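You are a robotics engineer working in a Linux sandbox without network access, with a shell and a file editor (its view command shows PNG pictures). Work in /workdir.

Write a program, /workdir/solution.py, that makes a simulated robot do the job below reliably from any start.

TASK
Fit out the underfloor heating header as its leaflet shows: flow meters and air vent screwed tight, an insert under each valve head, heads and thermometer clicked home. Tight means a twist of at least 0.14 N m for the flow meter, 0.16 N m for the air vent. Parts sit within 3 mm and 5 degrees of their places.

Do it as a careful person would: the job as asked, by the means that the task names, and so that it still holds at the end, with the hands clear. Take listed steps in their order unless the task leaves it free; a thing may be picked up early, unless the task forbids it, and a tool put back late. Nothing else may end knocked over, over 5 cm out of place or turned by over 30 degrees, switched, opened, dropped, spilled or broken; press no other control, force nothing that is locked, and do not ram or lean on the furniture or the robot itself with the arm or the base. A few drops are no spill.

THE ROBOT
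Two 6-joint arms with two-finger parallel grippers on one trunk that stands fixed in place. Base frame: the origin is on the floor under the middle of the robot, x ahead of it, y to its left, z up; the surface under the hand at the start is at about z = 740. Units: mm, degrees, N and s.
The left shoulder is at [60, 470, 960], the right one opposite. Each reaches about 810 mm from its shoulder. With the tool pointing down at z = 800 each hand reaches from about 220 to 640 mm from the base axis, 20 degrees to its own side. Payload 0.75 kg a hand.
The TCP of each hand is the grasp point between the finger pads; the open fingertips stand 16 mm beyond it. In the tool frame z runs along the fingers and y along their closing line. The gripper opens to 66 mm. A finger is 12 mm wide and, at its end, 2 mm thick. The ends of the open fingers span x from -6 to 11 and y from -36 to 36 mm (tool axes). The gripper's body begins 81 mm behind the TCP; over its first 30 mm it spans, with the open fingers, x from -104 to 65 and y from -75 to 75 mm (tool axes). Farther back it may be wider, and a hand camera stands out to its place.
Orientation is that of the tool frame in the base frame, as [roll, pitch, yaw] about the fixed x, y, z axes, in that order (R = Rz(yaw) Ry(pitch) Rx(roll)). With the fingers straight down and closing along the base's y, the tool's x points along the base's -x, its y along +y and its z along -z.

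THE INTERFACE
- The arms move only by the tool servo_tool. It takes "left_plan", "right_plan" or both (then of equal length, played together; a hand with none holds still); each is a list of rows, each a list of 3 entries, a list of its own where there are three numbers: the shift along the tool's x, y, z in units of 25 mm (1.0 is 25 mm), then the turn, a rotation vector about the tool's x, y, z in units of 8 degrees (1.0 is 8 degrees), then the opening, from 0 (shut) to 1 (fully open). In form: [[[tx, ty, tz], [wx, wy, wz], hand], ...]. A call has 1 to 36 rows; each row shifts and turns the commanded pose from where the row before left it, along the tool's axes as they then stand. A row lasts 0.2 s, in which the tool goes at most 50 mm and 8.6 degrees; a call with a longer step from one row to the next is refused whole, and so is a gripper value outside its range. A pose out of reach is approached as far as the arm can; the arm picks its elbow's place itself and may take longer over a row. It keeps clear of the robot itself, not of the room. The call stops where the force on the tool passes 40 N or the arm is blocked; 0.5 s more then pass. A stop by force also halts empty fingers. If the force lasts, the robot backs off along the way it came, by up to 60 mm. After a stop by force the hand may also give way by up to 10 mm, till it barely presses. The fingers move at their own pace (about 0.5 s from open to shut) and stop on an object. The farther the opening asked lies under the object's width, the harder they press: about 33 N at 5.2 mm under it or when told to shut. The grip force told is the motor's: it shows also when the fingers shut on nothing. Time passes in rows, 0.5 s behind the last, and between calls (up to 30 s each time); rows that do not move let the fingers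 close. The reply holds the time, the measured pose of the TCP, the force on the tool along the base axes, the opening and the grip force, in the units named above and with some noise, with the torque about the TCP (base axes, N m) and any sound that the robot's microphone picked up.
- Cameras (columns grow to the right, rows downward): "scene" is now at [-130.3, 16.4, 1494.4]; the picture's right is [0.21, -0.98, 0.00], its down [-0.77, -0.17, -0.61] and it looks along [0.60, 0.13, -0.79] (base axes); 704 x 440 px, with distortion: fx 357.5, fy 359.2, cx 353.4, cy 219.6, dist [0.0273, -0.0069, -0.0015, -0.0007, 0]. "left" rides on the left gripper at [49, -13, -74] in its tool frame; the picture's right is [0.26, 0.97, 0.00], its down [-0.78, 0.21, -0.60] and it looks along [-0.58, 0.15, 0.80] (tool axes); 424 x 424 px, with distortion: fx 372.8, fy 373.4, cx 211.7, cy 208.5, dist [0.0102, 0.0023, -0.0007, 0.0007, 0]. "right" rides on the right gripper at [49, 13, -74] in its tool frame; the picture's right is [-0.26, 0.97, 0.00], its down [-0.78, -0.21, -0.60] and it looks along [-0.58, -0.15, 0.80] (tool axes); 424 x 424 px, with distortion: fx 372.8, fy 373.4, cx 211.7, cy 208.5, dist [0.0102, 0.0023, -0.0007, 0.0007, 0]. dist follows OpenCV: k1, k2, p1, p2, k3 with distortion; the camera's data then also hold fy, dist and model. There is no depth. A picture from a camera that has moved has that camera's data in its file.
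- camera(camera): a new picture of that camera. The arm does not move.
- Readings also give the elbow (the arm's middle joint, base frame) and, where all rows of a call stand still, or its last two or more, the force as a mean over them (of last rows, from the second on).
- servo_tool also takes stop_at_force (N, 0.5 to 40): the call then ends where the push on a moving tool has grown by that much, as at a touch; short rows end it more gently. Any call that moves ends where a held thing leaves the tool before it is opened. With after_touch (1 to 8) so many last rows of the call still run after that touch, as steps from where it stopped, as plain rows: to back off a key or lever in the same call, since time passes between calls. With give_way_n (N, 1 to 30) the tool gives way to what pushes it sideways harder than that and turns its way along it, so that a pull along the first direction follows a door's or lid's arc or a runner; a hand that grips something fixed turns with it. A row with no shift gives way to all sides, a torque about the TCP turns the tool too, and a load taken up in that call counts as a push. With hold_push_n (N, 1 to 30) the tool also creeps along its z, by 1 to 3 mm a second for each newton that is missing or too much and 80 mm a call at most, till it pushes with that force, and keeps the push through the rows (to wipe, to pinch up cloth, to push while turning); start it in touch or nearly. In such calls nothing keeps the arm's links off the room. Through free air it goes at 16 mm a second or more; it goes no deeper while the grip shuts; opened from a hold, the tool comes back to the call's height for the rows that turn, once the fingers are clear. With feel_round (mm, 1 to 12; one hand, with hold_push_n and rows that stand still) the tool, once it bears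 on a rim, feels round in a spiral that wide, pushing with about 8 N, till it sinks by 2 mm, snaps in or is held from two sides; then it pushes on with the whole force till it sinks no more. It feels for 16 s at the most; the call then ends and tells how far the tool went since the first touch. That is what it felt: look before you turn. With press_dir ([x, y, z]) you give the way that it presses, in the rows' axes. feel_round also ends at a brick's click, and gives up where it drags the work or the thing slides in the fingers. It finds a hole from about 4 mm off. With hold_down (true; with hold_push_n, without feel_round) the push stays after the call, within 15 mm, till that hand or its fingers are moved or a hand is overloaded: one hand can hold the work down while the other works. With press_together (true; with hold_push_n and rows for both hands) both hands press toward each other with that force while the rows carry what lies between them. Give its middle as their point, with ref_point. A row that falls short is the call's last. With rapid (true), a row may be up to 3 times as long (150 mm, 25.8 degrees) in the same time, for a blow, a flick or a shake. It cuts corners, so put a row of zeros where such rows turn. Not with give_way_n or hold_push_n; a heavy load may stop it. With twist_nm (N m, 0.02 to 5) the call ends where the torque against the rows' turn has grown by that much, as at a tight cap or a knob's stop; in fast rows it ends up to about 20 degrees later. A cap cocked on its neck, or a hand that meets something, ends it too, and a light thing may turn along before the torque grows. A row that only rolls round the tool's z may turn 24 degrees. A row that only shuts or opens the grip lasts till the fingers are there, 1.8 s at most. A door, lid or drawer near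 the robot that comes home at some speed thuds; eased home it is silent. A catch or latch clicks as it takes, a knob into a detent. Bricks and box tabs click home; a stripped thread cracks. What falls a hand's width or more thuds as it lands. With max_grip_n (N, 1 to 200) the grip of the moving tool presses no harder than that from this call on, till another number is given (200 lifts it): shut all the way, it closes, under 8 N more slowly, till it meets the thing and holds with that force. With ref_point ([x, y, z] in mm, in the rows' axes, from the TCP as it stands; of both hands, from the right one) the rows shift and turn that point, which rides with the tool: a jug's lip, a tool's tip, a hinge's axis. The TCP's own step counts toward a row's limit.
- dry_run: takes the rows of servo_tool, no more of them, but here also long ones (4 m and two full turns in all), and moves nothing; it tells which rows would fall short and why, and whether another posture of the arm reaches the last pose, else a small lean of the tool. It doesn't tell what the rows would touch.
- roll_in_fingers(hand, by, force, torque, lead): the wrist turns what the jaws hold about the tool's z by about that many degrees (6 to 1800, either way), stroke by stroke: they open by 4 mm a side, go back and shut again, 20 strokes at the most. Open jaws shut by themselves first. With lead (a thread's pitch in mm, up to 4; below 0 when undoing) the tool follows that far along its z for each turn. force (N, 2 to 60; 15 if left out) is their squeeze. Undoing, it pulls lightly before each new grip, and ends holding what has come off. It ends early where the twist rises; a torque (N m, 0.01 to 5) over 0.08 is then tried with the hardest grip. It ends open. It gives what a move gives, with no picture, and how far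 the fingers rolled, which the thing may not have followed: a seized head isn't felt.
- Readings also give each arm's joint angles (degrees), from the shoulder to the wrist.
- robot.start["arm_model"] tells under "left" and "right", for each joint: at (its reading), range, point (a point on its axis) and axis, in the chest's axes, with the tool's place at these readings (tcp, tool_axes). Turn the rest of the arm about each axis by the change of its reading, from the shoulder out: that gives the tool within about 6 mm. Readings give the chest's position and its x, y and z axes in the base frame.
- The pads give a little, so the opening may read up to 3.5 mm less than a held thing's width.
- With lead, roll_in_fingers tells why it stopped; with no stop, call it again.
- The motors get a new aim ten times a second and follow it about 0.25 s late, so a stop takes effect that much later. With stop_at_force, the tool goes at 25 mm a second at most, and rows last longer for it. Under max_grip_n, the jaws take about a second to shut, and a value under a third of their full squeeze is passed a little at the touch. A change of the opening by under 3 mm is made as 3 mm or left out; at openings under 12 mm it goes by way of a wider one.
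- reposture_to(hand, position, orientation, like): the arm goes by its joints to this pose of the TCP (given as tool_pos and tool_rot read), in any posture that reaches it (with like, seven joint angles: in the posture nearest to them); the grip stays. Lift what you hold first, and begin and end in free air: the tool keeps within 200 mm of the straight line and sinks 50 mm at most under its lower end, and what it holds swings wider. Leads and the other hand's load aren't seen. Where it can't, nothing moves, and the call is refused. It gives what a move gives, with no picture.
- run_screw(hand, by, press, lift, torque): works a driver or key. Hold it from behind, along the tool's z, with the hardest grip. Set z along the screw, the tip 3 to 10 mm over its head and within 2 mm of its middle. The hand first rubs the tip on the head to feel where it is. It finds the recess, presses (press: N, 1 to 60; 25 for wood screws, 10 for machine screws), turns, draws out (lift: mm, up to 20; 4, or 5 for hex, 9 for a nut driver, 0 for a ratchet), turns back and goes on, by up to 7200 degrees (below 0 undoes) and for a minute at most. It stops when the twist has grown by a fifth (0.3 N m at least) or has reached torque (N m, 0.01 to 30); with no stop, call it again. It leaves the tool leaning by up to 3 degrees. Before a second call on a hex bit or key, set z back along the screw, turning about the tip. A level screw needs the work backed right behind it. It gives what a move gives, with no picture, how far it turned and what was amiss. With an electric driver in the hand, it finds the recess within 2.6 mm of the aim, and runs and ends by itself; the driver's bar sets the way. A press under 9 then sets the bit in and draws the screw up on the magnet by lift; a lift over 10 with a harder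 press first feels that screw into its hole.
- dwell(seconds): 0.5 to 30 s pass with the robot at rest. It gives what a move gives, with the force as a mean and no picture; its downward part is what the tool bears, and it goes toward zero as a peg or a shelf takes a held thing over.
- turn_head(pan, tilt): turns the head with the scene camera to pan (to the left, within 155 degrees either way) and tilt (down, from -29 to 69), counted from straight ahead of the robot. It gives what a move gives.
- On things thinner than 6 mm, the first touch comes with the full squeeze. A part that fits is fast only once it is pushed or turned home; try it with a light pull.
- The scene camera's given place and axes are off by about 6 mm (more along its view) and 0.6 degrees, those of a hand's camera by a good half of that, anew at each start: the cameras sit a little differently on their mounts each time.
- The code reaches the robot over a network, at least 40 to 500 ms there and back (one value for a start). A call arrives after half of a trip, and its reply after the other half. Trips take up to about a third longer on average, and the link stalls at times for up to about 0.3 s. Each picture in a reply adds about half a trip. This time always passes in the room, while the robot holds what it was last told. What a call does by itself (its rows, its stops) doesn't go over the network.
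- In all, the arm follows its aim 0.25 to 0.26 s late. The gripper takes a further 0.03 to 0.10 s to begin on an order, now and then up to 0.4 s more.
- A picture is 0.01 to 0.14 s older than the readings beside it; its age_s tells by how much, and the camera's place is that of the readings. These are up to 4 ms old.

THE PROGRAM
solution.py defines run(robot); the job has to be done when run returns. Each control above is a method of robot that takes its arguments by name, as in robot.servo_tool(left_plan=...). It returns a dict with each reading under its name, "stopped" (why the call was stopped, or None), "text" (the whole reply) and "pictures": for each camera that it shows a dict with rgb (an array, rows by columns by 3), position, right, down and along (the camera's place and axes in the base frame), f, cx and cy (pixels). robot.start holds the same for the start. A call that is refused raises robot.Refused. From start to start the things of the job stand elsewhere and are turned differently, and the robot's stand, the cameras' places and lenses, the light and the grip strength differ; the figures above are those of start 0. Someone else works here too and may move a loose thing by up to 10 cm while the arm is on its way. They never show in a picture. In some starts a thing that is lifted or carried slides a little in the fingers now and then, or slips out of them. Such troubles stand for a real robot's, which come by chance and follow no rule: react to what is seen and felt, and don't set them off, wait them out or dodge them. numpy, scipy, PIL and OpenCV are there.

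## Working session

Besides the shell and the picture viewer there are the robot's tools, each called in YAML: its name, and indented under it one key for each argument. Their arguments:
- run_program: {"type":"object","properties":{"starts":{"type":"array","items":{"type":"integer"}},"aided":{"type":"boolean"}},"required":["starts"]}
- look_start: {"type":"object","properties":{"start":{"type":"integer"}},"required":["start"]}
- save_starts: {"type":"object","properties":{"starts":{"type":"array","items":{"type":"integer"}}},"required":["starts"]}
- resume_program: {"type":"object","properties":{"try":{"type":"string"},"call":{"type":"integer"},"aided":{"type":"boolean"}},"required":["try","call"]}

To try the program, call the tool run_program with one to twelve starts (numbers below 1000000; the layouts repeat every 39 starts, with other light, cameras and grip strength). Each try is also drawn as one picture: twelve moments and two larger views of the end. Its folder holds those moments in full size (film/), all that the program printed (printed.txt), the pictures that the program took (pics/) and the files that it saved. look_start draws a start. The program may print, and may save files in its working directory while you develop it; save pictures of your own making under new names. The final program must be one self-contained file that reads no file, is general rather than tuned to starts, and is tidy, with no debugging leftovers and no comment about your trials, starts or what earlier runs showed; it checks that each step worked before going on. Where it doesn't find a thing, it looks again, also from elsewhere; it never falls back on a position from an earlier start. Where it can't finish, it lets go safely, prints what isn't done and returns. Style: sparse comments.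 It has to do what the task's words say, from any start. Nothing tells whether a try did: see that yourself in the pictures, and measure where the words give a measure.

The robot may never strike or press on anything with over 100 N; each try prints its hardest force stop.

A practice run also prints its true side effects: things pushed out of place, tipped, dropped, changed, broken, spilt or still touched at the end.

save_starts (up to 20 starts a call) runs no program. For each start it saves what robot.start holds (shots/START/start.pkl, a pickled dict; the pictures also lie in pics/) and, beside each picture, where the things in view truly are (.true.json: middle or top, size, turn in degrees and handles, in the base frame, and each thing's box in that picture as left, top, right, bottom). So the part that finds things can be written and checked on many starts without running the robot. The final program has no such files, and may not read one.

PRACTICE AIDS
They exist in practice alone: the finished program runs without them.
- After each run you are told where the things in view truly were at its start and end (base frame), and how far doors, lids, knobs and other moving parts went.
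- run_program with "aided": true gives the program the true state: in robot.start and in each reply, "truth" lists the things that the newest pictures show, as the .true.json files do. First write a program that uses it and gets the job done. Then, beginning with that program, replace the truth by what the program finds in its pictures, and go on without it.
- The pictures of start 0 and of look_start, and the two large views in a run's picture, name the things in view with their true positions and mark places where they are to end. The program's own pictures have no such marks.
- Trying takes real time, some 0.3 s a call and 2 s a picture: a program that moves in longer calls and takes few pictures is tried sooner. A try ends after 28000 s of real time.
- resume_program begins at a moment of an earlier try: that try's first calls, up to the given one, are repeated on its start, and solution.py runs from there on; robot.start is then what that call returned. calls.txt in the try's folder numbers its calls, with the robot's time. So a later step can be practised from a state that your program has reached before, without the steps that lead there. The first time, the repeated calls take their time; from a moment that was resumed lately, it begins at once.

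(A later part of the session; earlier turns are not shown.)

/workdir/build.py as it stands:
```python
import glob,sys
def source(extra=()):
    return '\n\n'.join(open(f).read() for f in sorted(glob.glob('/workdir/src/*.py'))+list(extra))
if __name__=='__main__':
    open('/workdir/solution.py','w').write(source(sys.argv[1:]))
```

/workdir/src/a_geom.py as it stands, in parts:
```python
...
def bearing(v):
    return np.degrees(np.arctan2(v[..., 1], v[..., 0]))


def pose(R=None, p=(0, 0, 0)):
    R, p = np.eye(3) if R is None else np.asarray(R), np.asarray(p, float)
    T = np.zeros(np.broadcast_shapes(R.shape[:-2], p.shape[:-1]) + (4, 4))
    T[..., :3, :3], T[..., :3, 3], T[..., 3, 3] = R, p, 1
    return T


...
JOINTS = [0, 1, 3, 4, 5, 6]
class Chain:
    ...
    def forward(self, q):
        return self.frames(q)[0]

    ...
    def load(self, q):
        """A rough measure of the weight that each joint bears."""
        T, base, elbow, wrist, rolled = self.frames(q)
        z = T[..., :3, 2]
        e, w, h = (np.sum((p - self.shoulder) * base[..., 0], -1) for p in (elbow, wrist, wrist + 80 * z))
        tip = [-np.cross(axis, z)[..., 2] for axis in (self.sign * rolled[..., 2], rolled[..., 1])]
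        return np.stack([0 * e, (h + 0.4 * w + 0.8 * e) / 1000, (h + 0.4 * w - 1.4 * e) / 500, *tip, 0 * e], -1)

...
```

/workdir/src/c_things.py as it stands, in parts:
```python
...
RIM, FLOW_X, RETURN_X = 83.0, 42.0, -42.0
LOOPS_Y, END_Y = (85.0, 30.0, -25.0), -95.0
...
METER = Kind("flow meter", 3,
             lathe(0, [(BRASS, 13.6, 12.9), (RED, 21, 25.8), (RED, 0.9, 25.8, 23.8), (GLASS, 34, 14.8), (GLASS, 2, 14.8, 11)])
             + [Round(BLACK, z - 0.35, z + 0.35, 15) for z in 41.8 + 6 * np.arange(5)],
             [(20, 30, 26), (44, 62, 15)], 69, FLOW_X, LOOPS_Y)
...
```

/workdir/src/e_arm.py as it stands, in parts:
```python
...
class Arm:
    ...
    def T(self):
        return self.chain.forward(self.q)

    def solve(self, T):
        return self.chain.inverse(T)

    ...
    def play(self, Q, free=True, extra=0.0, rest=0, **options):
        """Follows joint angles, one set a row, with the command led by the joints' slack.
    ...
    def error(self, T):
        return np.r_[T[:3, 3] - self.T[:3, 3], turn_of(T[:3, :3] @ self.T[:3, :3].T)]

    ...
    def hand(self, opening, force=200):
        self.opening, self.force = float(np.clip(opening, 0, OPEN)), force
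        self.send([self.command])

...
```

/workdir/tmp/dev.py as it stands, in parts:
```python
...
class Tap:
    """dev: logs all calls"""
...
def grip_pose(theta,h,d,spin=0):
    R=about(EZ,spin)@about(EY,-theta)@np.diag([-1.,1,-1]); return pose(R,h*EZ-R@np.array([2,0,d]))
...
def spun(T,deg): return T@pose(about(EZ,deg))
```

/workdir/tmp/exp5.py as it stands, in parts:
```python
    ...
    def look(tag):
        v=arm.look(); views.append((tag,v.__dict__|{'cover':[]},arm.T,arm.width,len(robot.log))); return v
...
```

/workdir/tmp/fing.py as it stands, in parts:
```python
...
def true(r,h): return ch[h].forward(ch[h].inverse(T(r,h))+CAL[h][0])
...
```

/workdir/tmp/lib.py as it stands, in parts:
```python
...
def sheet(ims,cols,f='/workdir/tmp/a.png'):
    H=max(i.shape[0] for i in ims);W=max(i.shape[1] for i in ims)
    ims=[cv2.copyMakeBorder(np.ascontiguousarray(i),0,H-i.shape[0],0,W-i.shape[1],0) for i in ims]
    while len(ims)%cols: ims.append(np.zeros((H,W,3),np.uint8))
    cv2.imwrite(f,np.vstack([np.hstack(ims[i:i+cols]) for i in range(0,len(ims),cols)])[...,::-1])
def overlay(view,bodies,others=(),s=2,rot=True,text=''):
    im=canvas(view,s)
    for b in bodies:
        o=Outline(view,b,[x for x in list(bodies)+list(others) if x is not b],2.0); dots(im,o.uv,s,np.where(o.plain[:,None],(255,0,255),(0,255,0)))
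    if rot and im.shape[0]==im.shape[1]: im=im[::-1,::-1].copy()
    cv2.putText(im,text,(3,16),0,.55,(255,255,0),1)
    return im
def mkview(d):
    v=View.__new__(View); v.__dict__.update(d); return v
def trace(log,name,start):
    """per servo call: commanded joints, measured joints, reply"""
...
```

```bash
cd /workdir && sed -e "s/\['stops so far.*//" runs/013_start0/printed.txt | cut -c1-260; python3 - <<'E'
exec(open('tmp/lib.py').read())
log,views=pickle.load(open('runs/013_start0/log.pkl','rb'))
sheet([overlay(mkview(v[1]),[],s=1,text=v[0]) for v in views[::2]],5)
E
```

```text
dict_keys(['stopped', 'text', 't', 'left_tool_pos', 'left_tool_rot', 'left_ft_force', 'left_wrist_torque', 'left_grip_width', 'left_gripper_force', 'left_joint angles', 'left_elbow', 'right_tool_pos', 'right_tool_rot', 'right_ft_force', 'right_wrist_torque', '
{'position': array([458.8,  91. , 859.5]), 'right': array([ 0.4 ,  0.9 , -0.14]), 'down': array([0.13, 0.1 , 0.99]), 'along': array([ 0.91, -0.42, -0.07]), 'f': 372.8, 'cx': 211.7, 'cy': 208.5, 'fy': 373.4, 'dist': array([ 0.01,  0.  , -0.  ,  0.  ,  0.  ]), '
open t 67.3 p [538.14  56.11 843.89] F [1.0, -1.5, 2.9] M [-0.14, 0.06, -0.08] w 50.6 0.0 lag [ 0.01 -1.12 -0.09  1.12 -0.04 -1.35] 
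synced t 68.3 p [538.14  56.11 843.79] F [-0.6, 1.0, -1.2] M [-0.02, -0.05, -0.09] w 50.6 0.0 lag [ 0.01 -1.49 -0.3  -0.09 -0.07 -0.01] 
20 [-30. -27. -24. -21. -18. -15. -12.  -9.  -6.  -3.   0.   3.   6.   9.  12.  15.  18.  21.  24.  27.  30.  33.] 62.01342447033532
25 [-45. -42. -39. -36. -33. -30. -27. -24. -21. -18. -15. -12.  -9.  -6.  -3.   0.   3.   6.   9.  12.  15.  18.  21.  24.  27.  30.  33.  36.  39.  42.  45.] 51.055549170416626
30 [-51. -48. -45. -42. -39. -36. -33. -30. -27. -24. -21. -18. -15. -12.  -9.  -6.  -3.   0.   3.   6.   9.  12.  15.  18.  21.  24.  27.  30.  33.  36.  39.  42.  45.  48.  51.] 41.18401380166423
35 [-54. -51. -48. -45. -42. -39. -36. -33. -30. -27. -24. -21. -18. -15. -12.  -9.  -6.  -3.   0.   3.   6.   9.  12.  15.  18.  21.  24.  27.  30.  33.  36.  39.  42.  45.  48.  51.  54.] 31.853331295369557
40 [-57. -54. -51. -48. -45. -42. -39. -36. -33. -30. -27. -24. -21. -18. -15. -12.  -9.  -6.  -3.   0.   3.   6.   9.  12.  15.  18.  21.  24.  27.  30.  33.  36.  39.  42.  45.  48.  51.  54.  57.] 22.848436971931484
45 [-57. -54. -51. -48. -45. -42. -39. -36. -33. -30. -27. -24. -21. -18. -15. -12.  -9.  -6.  -3.   0.   3.   6.   9.  12.  15.  18.  21.  24.  27.  30.  33.  36.  39.  42.  45.  48.  51.  54.  57.] 14.066046966820776
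50 [-57. -54. -51. -48. -45. -42. -39. -36. -33. -30. -27. -24. -21. -18. -15. -12.  12.  15.  18.  21.  24.  27.  30.  33.  36.  39.  42.  45.  48.  51.  54.  57.] 13.801310011177673
55 [-57. -54. -51. -48. -45. -42. -39. -36. -33. -30. -27. -24. -21. -18. -15. -12.  12.  15.  18.  21.  24.  27.  30.  33.  36.  39.  42.  45.  48.  51.  54.  57.] 12.965971325711852
0.5382483764360076 [ 41.93 -25.14  75.1    0.02  -0.01  -0.  ]
0 grip 7.9 25.0 err [0.12 1.08 0.13] [-1.16  0.17 -0.21] end [-0.14  0.44 -0.17 -0.13  0.34 -0.23] F [-16.16  10.1    1.6 ] M [-0.37 -1.    0.23] [([549.0, 45.0, 848.0], 96.0, 0)] None 
1 grip 8.8 25.0 err [ 0.44 -0.15 -0.08] [-0.05 -0.32 -0.31] end [-0.44 -0.33 -0.17 -0.2   0.24  0.13] F [-18.35  12.51   2.61] M [-0.4  -0.95  0.24] [([549.0, 45.0, 848.0], 35.0, 0)] None 
2 grip 8.1 25.1 err [-0.17 -0.15  0.12] [-0.66  0.06 -0.84] end [-0.34  0.28 -0.47 -0.15  0.07 -0.06] F [-16.61  10.68   1.11] M [-0.38 -1.04  0.21] [([549.0, 45.0, 848.0], -24.0, 0)] None 
   fit 0.549848418225331 [ 42.01 -25.13  74.25   0.04  -0.01  -0.  ] [([549.0, 45.0, 848.0], -24.0, 0)]
3 grip 8.4 25.0 err [-0.    0.29 -1.6 ] [-0.79 -0.12 -1.98] end [-0.5   0.23 -1.93  0.14  0.15 -0.07] F [-19.43  12.92   3.3 ] M [-0.41 -1.    0.21] [([549.0, 45.0, 848.0], -84.0, 0)] None 
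4 grip 8.4 25.0 err [0.32 0.46 0.51] [-0.59 -0.04  0.1 ] end [-0.54  0.22  0.27  0.3  -0.05  0.19] F [-15.91  10.53   2.22] M [-0.3  -0.92  0.21] [([549.0, 45.0, 847.0], -146.0, 0)] None 
5 grip 8.6 25.1 err [-0.8  -0.76 -0.06] [-1.22 -0.03 -0.64] end [-0.32  0.64 -0.23  0.16  0.08  0.28] F [-16.03  10.37   0.5 ] M [-0.36 -1.02  0.21] [([549.0, 45.0, 847.0], 154.0, 0)] None 
   fit 0.5518991125478375 [ 41.86 -25.18  73.54   0.06  -0.02  -0.  ] [([549.0, 45.0, 847.0], 154.0, 0)]
6 grip 7.7 25.0 err [ 0.12  0.63 -0.76] [-0.96 -0.18 -1.51] end [-0.66  0.14 -1.14  0.11  0.3  -0.29] F [-15.13   9.59   1.29] M [-0.38 -1.    0.21] [([549.0, 45.0, 847.0], 94.0, 0)] None 
7 grip 8.3 25.0 err [-0.24 -0.31  0.06] [-0.36 -0.06 -0.19] end [-0.23 -0.28  0.07 -0.24  0.11  0.08] F [-17.26  11.93   1.55] M [-0.4  -1.05  0.24] [([549.0, 45.0, 847.0], 33.0, 0)] None 
8 grip 8.8 25.1 err [ 0.96  0.7  -0.53] [-0.54 -0.08 -0.49] end [-0.43 -0.07 -0.13 -0.21  0.03  0.14] F [-18.48  12.95   2.4 ] M [-0.45 -1.07  0.21] [([549.0, 45.0, 846.0], -29.0, 0)] None 
   fit 0.5594387297998329 [ 42.   -24.91  73.43   0.06  -0.02   0.  ] [([549.0, 45.0, 846.0], -29.0, 0)]
9 grip 8.4 25.0 err [-0.42  0.4  -0.53] [-1.01  0.3  -0.48] end [-0.24  0.38  0.06  0.23  0.26 -0.14] F [-16.07   9.76   1.75] M [-0.36 -1.02  0.24] [([549.0, 45.0, 846.0], -87.0, 0)] None 
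10 grip 8.0 25.0 err [ 1.24 -0.76  1.08] [0.84 0.05 0.3 ] end [ 0.06 -0.81  0.56  0.18  0.08  0.07] F [-19.13  13.16   2.13] M [-0.43 -1.07  0.23] [([549.0, 45.0, 846.0], -147.0, 0)] None 
11 grip 8.5 25.1 err [-0.8   0.16 -0.74] [-0.81  0.17 -0.75] end [-0.44  0.58 -0.55  0.35  0.21 -0.19] F [-17.38  10.97   1.85] M [-0.39 -0.97  0.22] [([549.0, 45.0, 846.0], 153.0, 0)] None 
   fit 0.5510003502698189 [ 41.66 -24.8   71.97   0.06  -0.03  -0.  ] [([549.0, 45.0, 846.0], 153.0, 0)]
12 grip 8.3 25.0 err [ 0.36 -0.11 -1.71] [-0.66  0.4  -2.2 ] end [-0.99  0.63 -1.71  0.28  0.1   0.17] F [-17.92  12.89   4.02] M [-0.37 -0.86  0.13] [([549.0, 45.0, 845.0], 95.0, 0)] None 
13 grip 8.8 25.0 err [-1.14  0.17 -0.  ] [-1.44  0.18 -0.37] end [-0.7   0.68  0.2   0.18  0.41  0.04] F [-14.58   8.46   0.59] M [-0.38 -0.92  0.25] [([549.0, 45.0, 845.0], 34.0, 0)] None 
14 grip 7.9 25.1 err [0.66 0.29 0.82] [0.38 0.19 0.55] end [-0.4  -0.65  0.81  0.17  0.42 -0.07] F [-18.36  11.75   1.61] M [-0.42 -1.04  0.25] [([549.0, 45.0, 845.0], -26.0, 0)] None 
   fit 0.5490430614300851 [ 42.08 -25.21  71.59   0.08  -0.03   0.  ] [([549.0, 45.0, 845.0], -26.0, 0)]
15 grip 8.9 25.0 err [ 0.9  -0.27 -0.59] [ 0.4  -0.26 -0.78] end [-0.09 -0.46 -0.48  0.31  0.37  0.19] F [-18.9   12.59   2.83] M [-0.39 -1.03  0.22] [([549.0, 45.0, 845.0], -85.0, 0)] None 
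16 grip 8.4 25.0 err [ 0.09 -0.34  0.04] [-0.31 -0.14 -0.35] end [-0.29  0.18  0.21  0.22  0.35  0.49] F [-19.3   12.48   2.18] M [-0.52 -1.04  0.22] [([549.0, 45.0, 844.0], -146.0, 0)] None 
17 grip 8.4 25.0 err [-0.64 -0.04 -0.2 ] [-1.52 -0.25 -0.78] end [-0.51  0.01 -0.39  0.57  0.18 -0.25] F [-15.61  10.09   1.69] M [-0.4  -0.88  0.31] [([549.0, 45.0, 844.0], 171.0, 0)] None 
   fit 0.5534396159456852 [ 42.03 -25.04  70.69   0.09  -0.04  -0.  ] [([549.0, 45.0, 844.0], 171.0, 0)]
18 grip 8.4 25.0 err [ 0.44 -0.2  -0.19] [ 0.03  0.03 -0.35] end [-0.39  0.29 -0.49  0.6   0.1   0.2 ] F [-17.86  11.33   1.42] M [-0.38 -0.98  0.3 ] [([549.0, 45.0, 844.0], 168.0, 0)] None 
19 grip 8.9 25.0 err [-0.37 -0.38 -0.17] [-0.48 -0.17 -0.27] end [-0.27  0.8  -0.19  0.51  0.06 -0.19] F [-17.08  11.2    1.95] M [-0.42 -0.87  0.35] [([549.0, 45.0, 844.0], 168.0, 0)] None 
20 grip 12.5 25.0 err [0.53 0.58 0.67] [-0.57  0.12  0.44] end [-0.54  0.24  0.31  0.14 -0.4   0.36] F [-18.83  13.17   1.5 ] M [-0.61 -0.93  0.4 ] [([549.0, 45.0, 844.0], 158.0, 0)] None 
   fit 0.5490919334790704 [ 42.1  -25.12  70.44   0.1   -0.06  -0.  ] [([549.0, 45.0, 844.0], 158.0, 0)]
21 grip 12.7 25.0 err [-0.63  0.16 -0.29] [-0.83  0.26 -0.28] end [ 0.   -0.36 -0.43  0.36 -0.09 -0.13] F [-17.62  11.43   1.78] M [-0.39 -0.99  0.39] [([549.0, 45.0, 844.0], 158.0, 0)] None 
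22 grip 12.1 25.0 err [-0.01 -0.07  0.28] [-0.    0.03  0.4 ] end [ 0.03 -0.44 -0.22  0.15 -0.08 -0.27] F [-17.83  11.73   1.55] M [-0.45 -1.01  0.34] [([549.0, 45.0, 844.0], 158.0, 0)] None 
23 grip 17.5 24.6 err [ 0.09 -0.97 -0.73] [ 0.1  -0.17 -0.78] end [-0.41  1.18 -0.54  0.57  0.22 -0.5 ] F [-17.52  11.11   2.31] M [-0.42 -0.99  0.36] [([549.0, 45.0, 844.0], 158.0, 0)] None 
   fit 0.5582405521383035 [ 42.24 -25.05  70.44   0.1   -0.06  -0.  ] [([549.0, 45.0, 844.0], 158.0, 0)]
24 grip 19.4 24.6 err [0.25 0.26 0.78] [ 0.05 -0.14  0.78] end [-0.55  0.43  0.06  0.22  0.03 -0.13] F [-17.74  11.16   0.84] M [-0.4  -0.98  0.44] [([549.0, 45.0, 844.0], 158.0, 0)] None 
25 grip 18.0 24.6 err [-0.38 -0.11 -0.24] [-0.39  0.11 -0.71] end [-0.37  0.82 -1.34  0.41  0.09  0.16] F [-17.61  11.9    1.65] M [-0.39 -1.06  0.31] [([549.0, 45.0, 844.0], 158.0, 0)] None 
```

View /workdir/tmp/a.png

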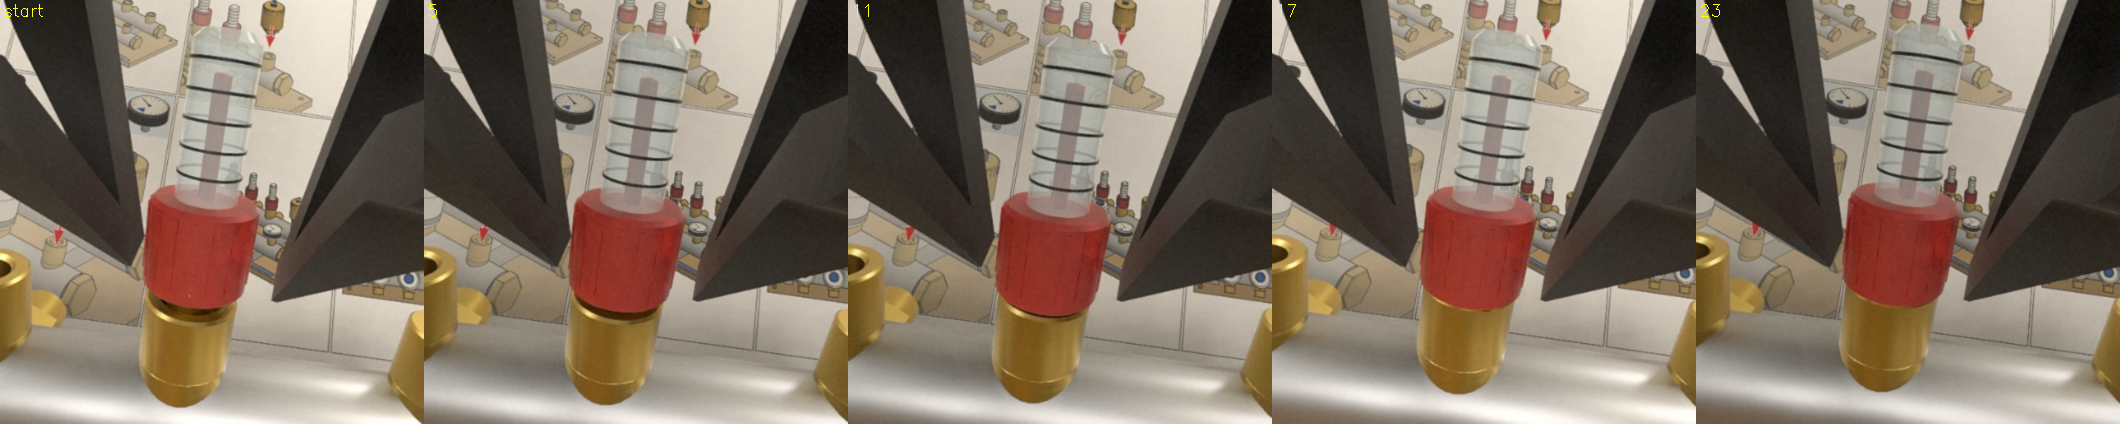

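```bash
cd /workdir
python3 - <<'E'
import json,glob
for s in range(39):
    seen={}
    for f in glob.glob(f'shots/{s}/pics/*.true.json'):
        for t in json.load(open(f))['things']: seen[(t['name'],tuple(t['centre']))]=t
    out=[]; n={}
    for t in seen.values():
        k=t['name']; n[k]=n.get(k,0)+1
        z0={'flow meter':(753,90),'valve head':(760,90),'air vent':(756,90),'valve insert':(758,0),'thermometer':(755,0),'drilled block':(750.5,0)}.get(k)
        if z0 and(abs(t['centre'][2]-z0[0])>1.1 or abs(t['tilt']-z0[1])>2): out.append((k,t['centre'],t['yaw'],t['tilt']))
    print(s,[n.get(k,0) for k in('flow meter','air vent','valve insert','valve head','thermometer')],out)
E
cat > tmp/exp6.py <<'E'
def run(robot):
    robot=Tap(robot)
    arms,header,world,part,held,port,spin=load('/workdir/runs/013_start0/state.pkl',robot); arm=arms[0]
    def truth():
        return [(t['centre'],t['yaw'],t['tilt']) for t in robot.log[-1][2].get('truth',[]) if t['name']=='flow meter' and t['centre'][2]>800]
    arm.look(); b=bearing(part.T[:3,3]-arm.chain.shoulder); part.T=header.T@pose(None,[FLOW_X,LOOPS_Y[2],70.5])
    G=grip_pose(35,25,6); hi,lo=b+30,b-30
    at=lambda s:spun(part.T,s)@G
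    for k,force in enumerate([0,0,10,10,10,20,20,20,26,26,26,200,200,200,200]):
        arm.hand(0 if force else 36,force or 200); g=arm.reply['left_gripper_force']
        arm.goal=arm.solve(at(hi)); ok=arm.play(arm.solve(at(np.linspace(hi,lo,13)[1:])),free=False); r=arm.reply
        F,M=np.array(r['left_ft_force']),np.array(r['left_wrist_torque']); Mz=(M+np.cross(arm.T[:3,3]-part.T[:3,3],F)/1000)
        print(k,'grip',g,arm.width,'end',arm.error(at(lo)),'F',F,'M',Mz,truth(),r['stopped'],[l for l in r['text'].split('\n') if not l.startswith(('t:','left','right','chest','head','truth','stops'))])
        arm.hand(36); arm.play(arm.solve(at(np.linspace(lo,hi,9)[1:])),rest=1)
E
python3 build.py tmp/dev.py tmp/exp6.py
```

```text
0 [3, 1, 3, 3, 1] []
1 [3, 1, 3, 3, 1] [('flow meter', [460.0, 59.0, 757.0], -153.0, 79)]
2 [3, 1, 3, 3, 1] [('flow meter', [453.0, 31.0, 756.0], -119.0, 83)]
3 [3, 1, 3, 3, 1] [('thermometer', [528.0, -312.0, 753.0], 103.0, 46)]
4 [3, 1, 3, 3, 1] []
5 [3, 1, 3, 3, 1] []
6 [3, 1, 3, 3, 1] []
7 [3, 1, 3, 3, 1] []
8 [3, 1, 3, 3, 1] [('flow meter', [389.0, 44.0, 752.0], -122.0, 98)]
9 [3, 1, 3, 3, 1] [('valve insert', [342.0, 271.0, 759.0], -31.0, 6)]
10 [3, 1, 3, 3, 1] []
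11 [3, 1, 3, 3, 1] []
12 [3, 1, 3, 3, 1] []
13 [3, 1, 3, 3, 1] []
14 [3, 1, 3, 3, 1] [('flow meter', [407.0, 110.0, 756.0], 147.0, 80)]
15 [3, 1, 3, 3, 1] []
16 [3, 1, 3, 3, 1] []
17 [3, 1, 3, 3, 1] []
18 [3, 1, 3, 3, 1] []
19 [3, 1, 3, 3, 1] []
20 [3, 1, 3, 3, 1] []
21 [3, 1, 3, 3, 1] []
22 [3, 1, 3, 3, 1] []
23 [3, 1, 3, 3, 1] []
24 [3, 1, 3, 3, 1] []
25 [3, 1, 3, 3, 1] [('flow meter', [599.0, 133.0, 756.0], 109.0, 81)]
26 [3, 1, 3, 3, 1] []
27 [3, 1, 3, 3, 1] []
28 [3, 1, 3, 3, 1] []
29 [3, 1, 3, 3, 1] []
30 [3, 1, 3, 3, 1] []
31 [3, 1, 3, 3, 1] [('flow meter', [404.0, 105.0, 756.0], -138.0, 80)]
32 [3, 1, 3, 3, 1] [('flow meter', [477.0, 236.0, 753.0], 120.0, 99)]
33 [3, 1, 3, 3, 1] []
34 [3, 1, 3, 3, 1] [('flow meter', [580.0, 205.0, 753.0], 136.0, 95)]
35 [3, 1, 3, 3, 1] []
36 [3, 1, 3, 3, 1] []
37 [3, 1, 3, 3, 1] []
38 [3, 1, 3, 3, 1] []
```

resume_program:
  try: "013_start0"
  call: 152
  aided: true

```text
start 0: the program ran to its end; ended at 479 s after 61 calls; force stops 0; side effects: none; picture: runs/014_start0/film.png
truly, at the start (base frame, mm): valve insert middle [618.0, 460.0, 758.0], turned -131.0 degrees; valve insert middle [414.0, 86.0, 758.0], turned 119.0 degrees; valve insert middle [377.0, 31.0, 758.0], turned -17.0 degrees; flow meter middle [363.0, 222.0, 753.0], turned -13.0 degrees; valve head middle [462.0, -134.0, 760.0], turned 82.0 degrees; flow meter middle [368.0, 329.0, 753.0], turned -38.0 degrees; valve head middle [329.0, 136.0, 760.0], turned -174.0 degrees; flow meter middle [364.0, 422.0, 753.0], turned -91.0 degrees; valve head middle [338.0, -113.0, 760.0], turned 18.0 degrees; air vent middle [583.0, -107.0, 756.0], turned -100.0 degrees; thermometer middle [373.0, -292.0, 755.0], turned 123.0 degrees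; drilled block middle [477.0, 338.0, 750.0], turned -90.0 degrees; drilled block middle [557.0, -186.0, 751.0], turned -90.0 degrees; leaflet middle [721.0, 70.0, 873.0], turned -90.0 degrees
truly, at the end (base frame, mm): valve insert middle [414.0, 86.0, 758.0], turned 119.0 degrees; valve insert middle [377.0, 31.0, 758.0], turned -17.0 degrees; flow meter middle [549.0, 45.0, 844.0], turned 158.0 degrees; valve head middle [462.0, -134.0, 760.0], turned 82.0 degrees; flow meter middle [368.0, 329.0, 753.0], turned -38.0 degrees; valve head middle [329.0, 136.0, 760.0], turned -174.0 degrees; flow meter middle [364.0, 422.0, 753.0], turned -91.0 degrees; valve head middle [338.0, -113.0, 760.0], turned 18.0 degrees; air vent middle [583.0, -107.0, 756.0], turned -100.0 degrees; thermometer middle [373.0, -292.0, 755.0], turned 123.0 degrees; leaflet middle [721.0, 70.0, 873.0], turned -90.0 degrees; drilled block middle [557.0, -186.0, 751.0], turned -90.0 degrees; drilled block middle [477.0, 338.0, 750.0], turned -90.0 degrees; red tray middle [462.0, -480.0, 752.0], turned -90.0 degrees
0 grip 0.0 35.7 end [ 0.1   1.27 -0.18  0.46  0.3   0.3 ] F [-18.   11.9   2.2] M [-0.41 -0.92  0.17] [([549.0, 45.0, 844.0], 158.0, 0)] None []
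1 grip 0.1 35.7 end [-0.2   1.07 -0.49  0.51  0.13  0.02] F [-18.4  11.2   0.8] M [-0.42 -0.98  0.19] [([549.0, 45.0, 844.0], 158.0, 0)] None []
2 grip 9.3 25.1 end [-0.46  0.7  -1.08  0.28  0.23 -0.18] F [-19.   11.5   2.6] M [-0.41 -1.01  0.25] [([549.0, 45.0, 844.0], 158.0, 0)] None []
3 grip 9.0 25.1 end [-0.07  0.28 -0.47  0.33  0.07 -0.38] F [-17.2  11.3   1.5] M [-0.4  -0.93  0.29] [([549.0, 45.0, 844.0], 158.0, 0)] None []
4 grip 8.4 25.1 end [-0.33 -0.02 -0.47 -0.04 -0.05 -0.06] F [-17.6  12.1   2.3] M [-0.42 -0.87  0.29] [([549.0, 45.0, 844.0], 158.0, 0)] None []
5 grip 19.5 24.6 end [-0.9   1.86 -0.49  0.56  0.31 -0.2 ] F [-18.1  10.2   0.9] M [-0.38 -1.1   0.35] [([549.0, 45.0, 844.0], 158.0, 0)] None []
6 grip 18.8 24.8 end [-0.56  0.44 -0.68  0.36 -0.36 -0.48] F [-17.2  11.8   1. ] M [-0.31 -0.97  0.41] [([549.0, 45.0, 844.0], 158.0, 0)] None []
7 grip 17.8 24.8 end [-0.3   0.52 -0.48  0.56  0.31 -0.4 ] F [-17.5  11.9   2. ] M [-0.37 -0.95  0.38] [([549.0, 45.0, 844.0], 158.0, 0)] None []
8 grip 25.5 24.6 end [-0.59  0.55 -0.78  0.47  0.29 -0.2 ] F [-17.9  11.3   1.3] M [-0.36 -1.01  0.34] [([549.0, 45.0, 844.0], 158.0, 0)] None []
9 grip 25.4 24.5 end [-0.92  1.   -1.09  0.75  0.37 -0.31] F [-18.3  11.4   1.9] M [-0.51 -1.01  0.41] [([549.0, 45.0, 844.0], 158.0, 0)] None []
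10 grip 25.6 24.6 end [-0.49  0.28 -0.28  0.52 -0.22 -0.55] F [-10.9   7.5   2.7] M [-0.11 -0.52  0.28] [([549.0, 45.0, 844.0], 158.0, 0)] None []
11 grip 33.1 24.5 end [-0.48  0.46  0.72  0.52 -0.23 -0.95] F [-17.8  11.8   1.4] M [-0.31 -1.01  0.54] [([549.0, 45.0, 844.0], 158.0, 0)] None []
12 grip 32.5 24.5 end [-0.42  0.5   0.32  0.77 -0.06 -0.82] F [-19.   11.6   2.4] M [-0.35 -0.98  0.48] [([549.0, 45.0, 844.0], 158.0, 0)] None []
13 grip 33.1 24.5 end [-0.42  0.32 -0.08  0.8  -0.13 -0.57] F [-18.3  12.3   1.9] M [-0.35 -1.    0.5 ] [([549.0, 45.0, 844.0], 158.0, 0)] None []
14 grip 32.9 24.5 end [ 0.04 -0.72  0.14  0.31 -0.21 -0.8 ] F [-18.1  12.2   1.2] M [-0.35 -1.03  0.55] [([549.0, 45.0, 844.0], 158.0, 0)] None []
```

```bash
cd /workdir
python3 - <<'E'
exec(open('tmp/lib.py').read())
log,views=pickle.load(open('runs/012_start0/log.pkl','rb')); st=pickle.load(open('shots/0/start.pkl','rb'))
ch,tr=trace(log,'left',st)
for p,(i,c,q,r,a) in zip(tr,tr[1:]):
    if 18<=i<=32: print(i,len(a.get('left_plan',[])),'dc',c-p[1],'dq',q-p[2],'lag',c-q,'J5',q[4].round(),'dP cmd',ch.forward(c)[:3,3]-ch.forward(p[1])[:3,3],'act',ch.forward(q)[:3,3]-ch.forward(p[2])[:3,3],np.array(r['left_joint angles'])[JOINTS]-q)
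log,views=pickle.load(open('runs/013_start0/log.pkl','rb')); print({k:repr(v) for k,v in log[0][2].items() if k not in('truth',)})
E
```

```text
18 33 dc [ 11.24  -6.8    9.95 -46.85 -85.25  23.03] dq [ 11.25  -7.52   9.61 -46.48 -84.88  22.65] lag [ 0.01 -0.47 -0.07 -0.28 -0.08  0.4 ] J5 18.0 dP cmd [ 164.29 -166.48   38.06] act [ 166.  -167.8   42.1] [ 0.    0.    0.02  0.31  0.1  -0.3 ]
19 5 dc [-0.33  1.93  0.85 -7.54 -2.4   8.1 ] dq [-0.22  1.93  0.67 -6.46 -2.11  7.05] lag [-0.1  -0.47  0.11 -1.36 -0.38  1.45] J5 16.0 dP cmd [  3.94   2.59 -18.92] act [  2.9   1.8 -18.8] [ 0.02 -0.03  0.05  0.17  0.01 -0.24]
21 3 dc [ 0.23  1.13  0.12 -3.3  -0.81  3.28] dq [-0.03  1.01  0.22 -3.48 -0.75  3.75] lag [ 0.16 -0.35  0.   -1.18 -0.44  0.98] J5 15.0 dP cmd [ -1.07  -2.11 -10.26] act [ 0.8  0.7 -9.6] [ 0.05 -0.04  0.03  0.05  0.06 -0.1 ]
23 5 dc [-0.31 -4.09  0.67  2.14  0.75 -2.47] dq [-0.02 -1.57  0.54  1.52  0.31 -1.82] lag [-0.13 -2.86  0.13 -0.56  0.01  0.33] J5 15.0 dP cmd [ 1.92  3.44 38.1 ] act [-1.2  1.  12.3] [-0.03  0.04 -0.01  0.43  0.05 -0.47]
24 5 dc [-0.    3.67  0.38 -4.94 -1.5   4.75] dq [-0.01  1.23  0.3  -4.18 -0.93  3.91] lag [-0.12 -0.41  0.22 -1.33 -0.56  1.18] J5 15.0 dP cmd [ -1.41   0.58 -38.26] act [  0.4   0.4 -11.9] [-0.02  0.01 -0.01  0.21  0.08 -0.28]
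25 1 dc [-0.09  0.23  0.1  -0.01 -0.21  0.04] dq [-0.12  0.39  0.01 -0.55 -0.33  0.39] lag [-0.1  -0.57  0.3  -0.79 -0.44  0.82] J5 14.0 dP cmd [-0.03  0.65 -2.93] act [ 0.6  0.5 -3.6] [-0.    0.02  0.08  0.06  0.01 -0.07]
26 1 dc [-0.03  0.12  0.15 -0.   -0.23  0.13] dq [ 0.02  0.    0.41 -1.34 -0.24  1.32] lag [-0.15 -0.46  0.05  0.55 -0.43 -0.37] J5 14.0 dP cmd [-0.54  0.2  -2.03] act [-0.9  0.7 -1.8] [-0.03  0.02 -0.03  0.2   0.05 -0.3 ]
27 1 dc [-0.1   0.24  0.   -1.41 -0.49  0.09] dq [-0.09  0.27  0.16 -2.28 -0.81  1.29] lag [-0.16 -0.49 -0.11  1.41 -0.11 -1.57] J5 13.0 dP cmd [ 1.08 -0.23 -1.21] act [ 0.8 -0.6 -1.7] [-0.03  0.05 -0.08  0.47  0.06 -0.58]
28 3 dc [-0.01  0.57  0.15 -0.3  -0.16  1.37] dq [ 0.01  0.45  0.02  2.21  0.   -1.41] lag [-0.18 -0.37  0.03 -1.1  -0.27  1.21] J5 13.0 dP cmd [-1.03  0.8  -6.95] act [-2.   0.2 -6.2] [-0.05  0.   -0.1   0.47  0.06 -0.57]
29 2 dc [ 0.    0.33  0.06 -1.47 -0.24  1.5 ] dq [-0.02  0.23 -0.03 -1.06  0.    1.12] lag [-0.16 -0.27  0.11 -1.51 -0.5   1.59] J5 13.0 dP cmd [ 0.11  0.02 -2.93] act [ 0.6  0.5 -1.8] [-0.03 -0.03  0.03  0.32  0.06 -0.29]
30 2 dc [-0.    0.44  0.07 -2.04 -0.3   2.08] dq [-0.06  0.15 -0.03 -1.5  -0.42  1.47] lag [-0.1   0.02  0.21 -2.05 -0.38  2.2 ] J5 13.0 dP cmd [ 0.16  0.02 -3.9 ] act [ 1.  -0.6 -0.1] [ 0.03  0.02  0.06  0.02 -0.02 -0.16]
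31 3 dc [-0.    0.56  0.07 -2.69 -0.35  2.73] dq [-0.05  0.18 -0.   -2.4  -0.47  2.25] lag [-0.05  0.39  0.28 -2.35 -0.26  2.69] J5 12.0 dP cmd [ 0.2   0.02 -4.86] act [ 1.2 -0.6 -0.2] [-0.02 -0.06  0.06  0.32 -0.05 -0.31]
32 3 dc [ 0.    0.56  0.05 -2.83 -0.32  2.88] dq [ 0.09  0.33  0.05 -3.24 -0.55  3.53] lag [-0.14  0.62  0.28 -1.94 -0.03  2.04] J5 12.0 dP cmd [ 0.21  0.01 -4.85] act [ 0.  -1.7 -1.8] [-0.01  0.01  0.01  0.26  0.1  -0.24]
{'stopped': 'None', 'text': "'taken'", 'taken': "''"}
```

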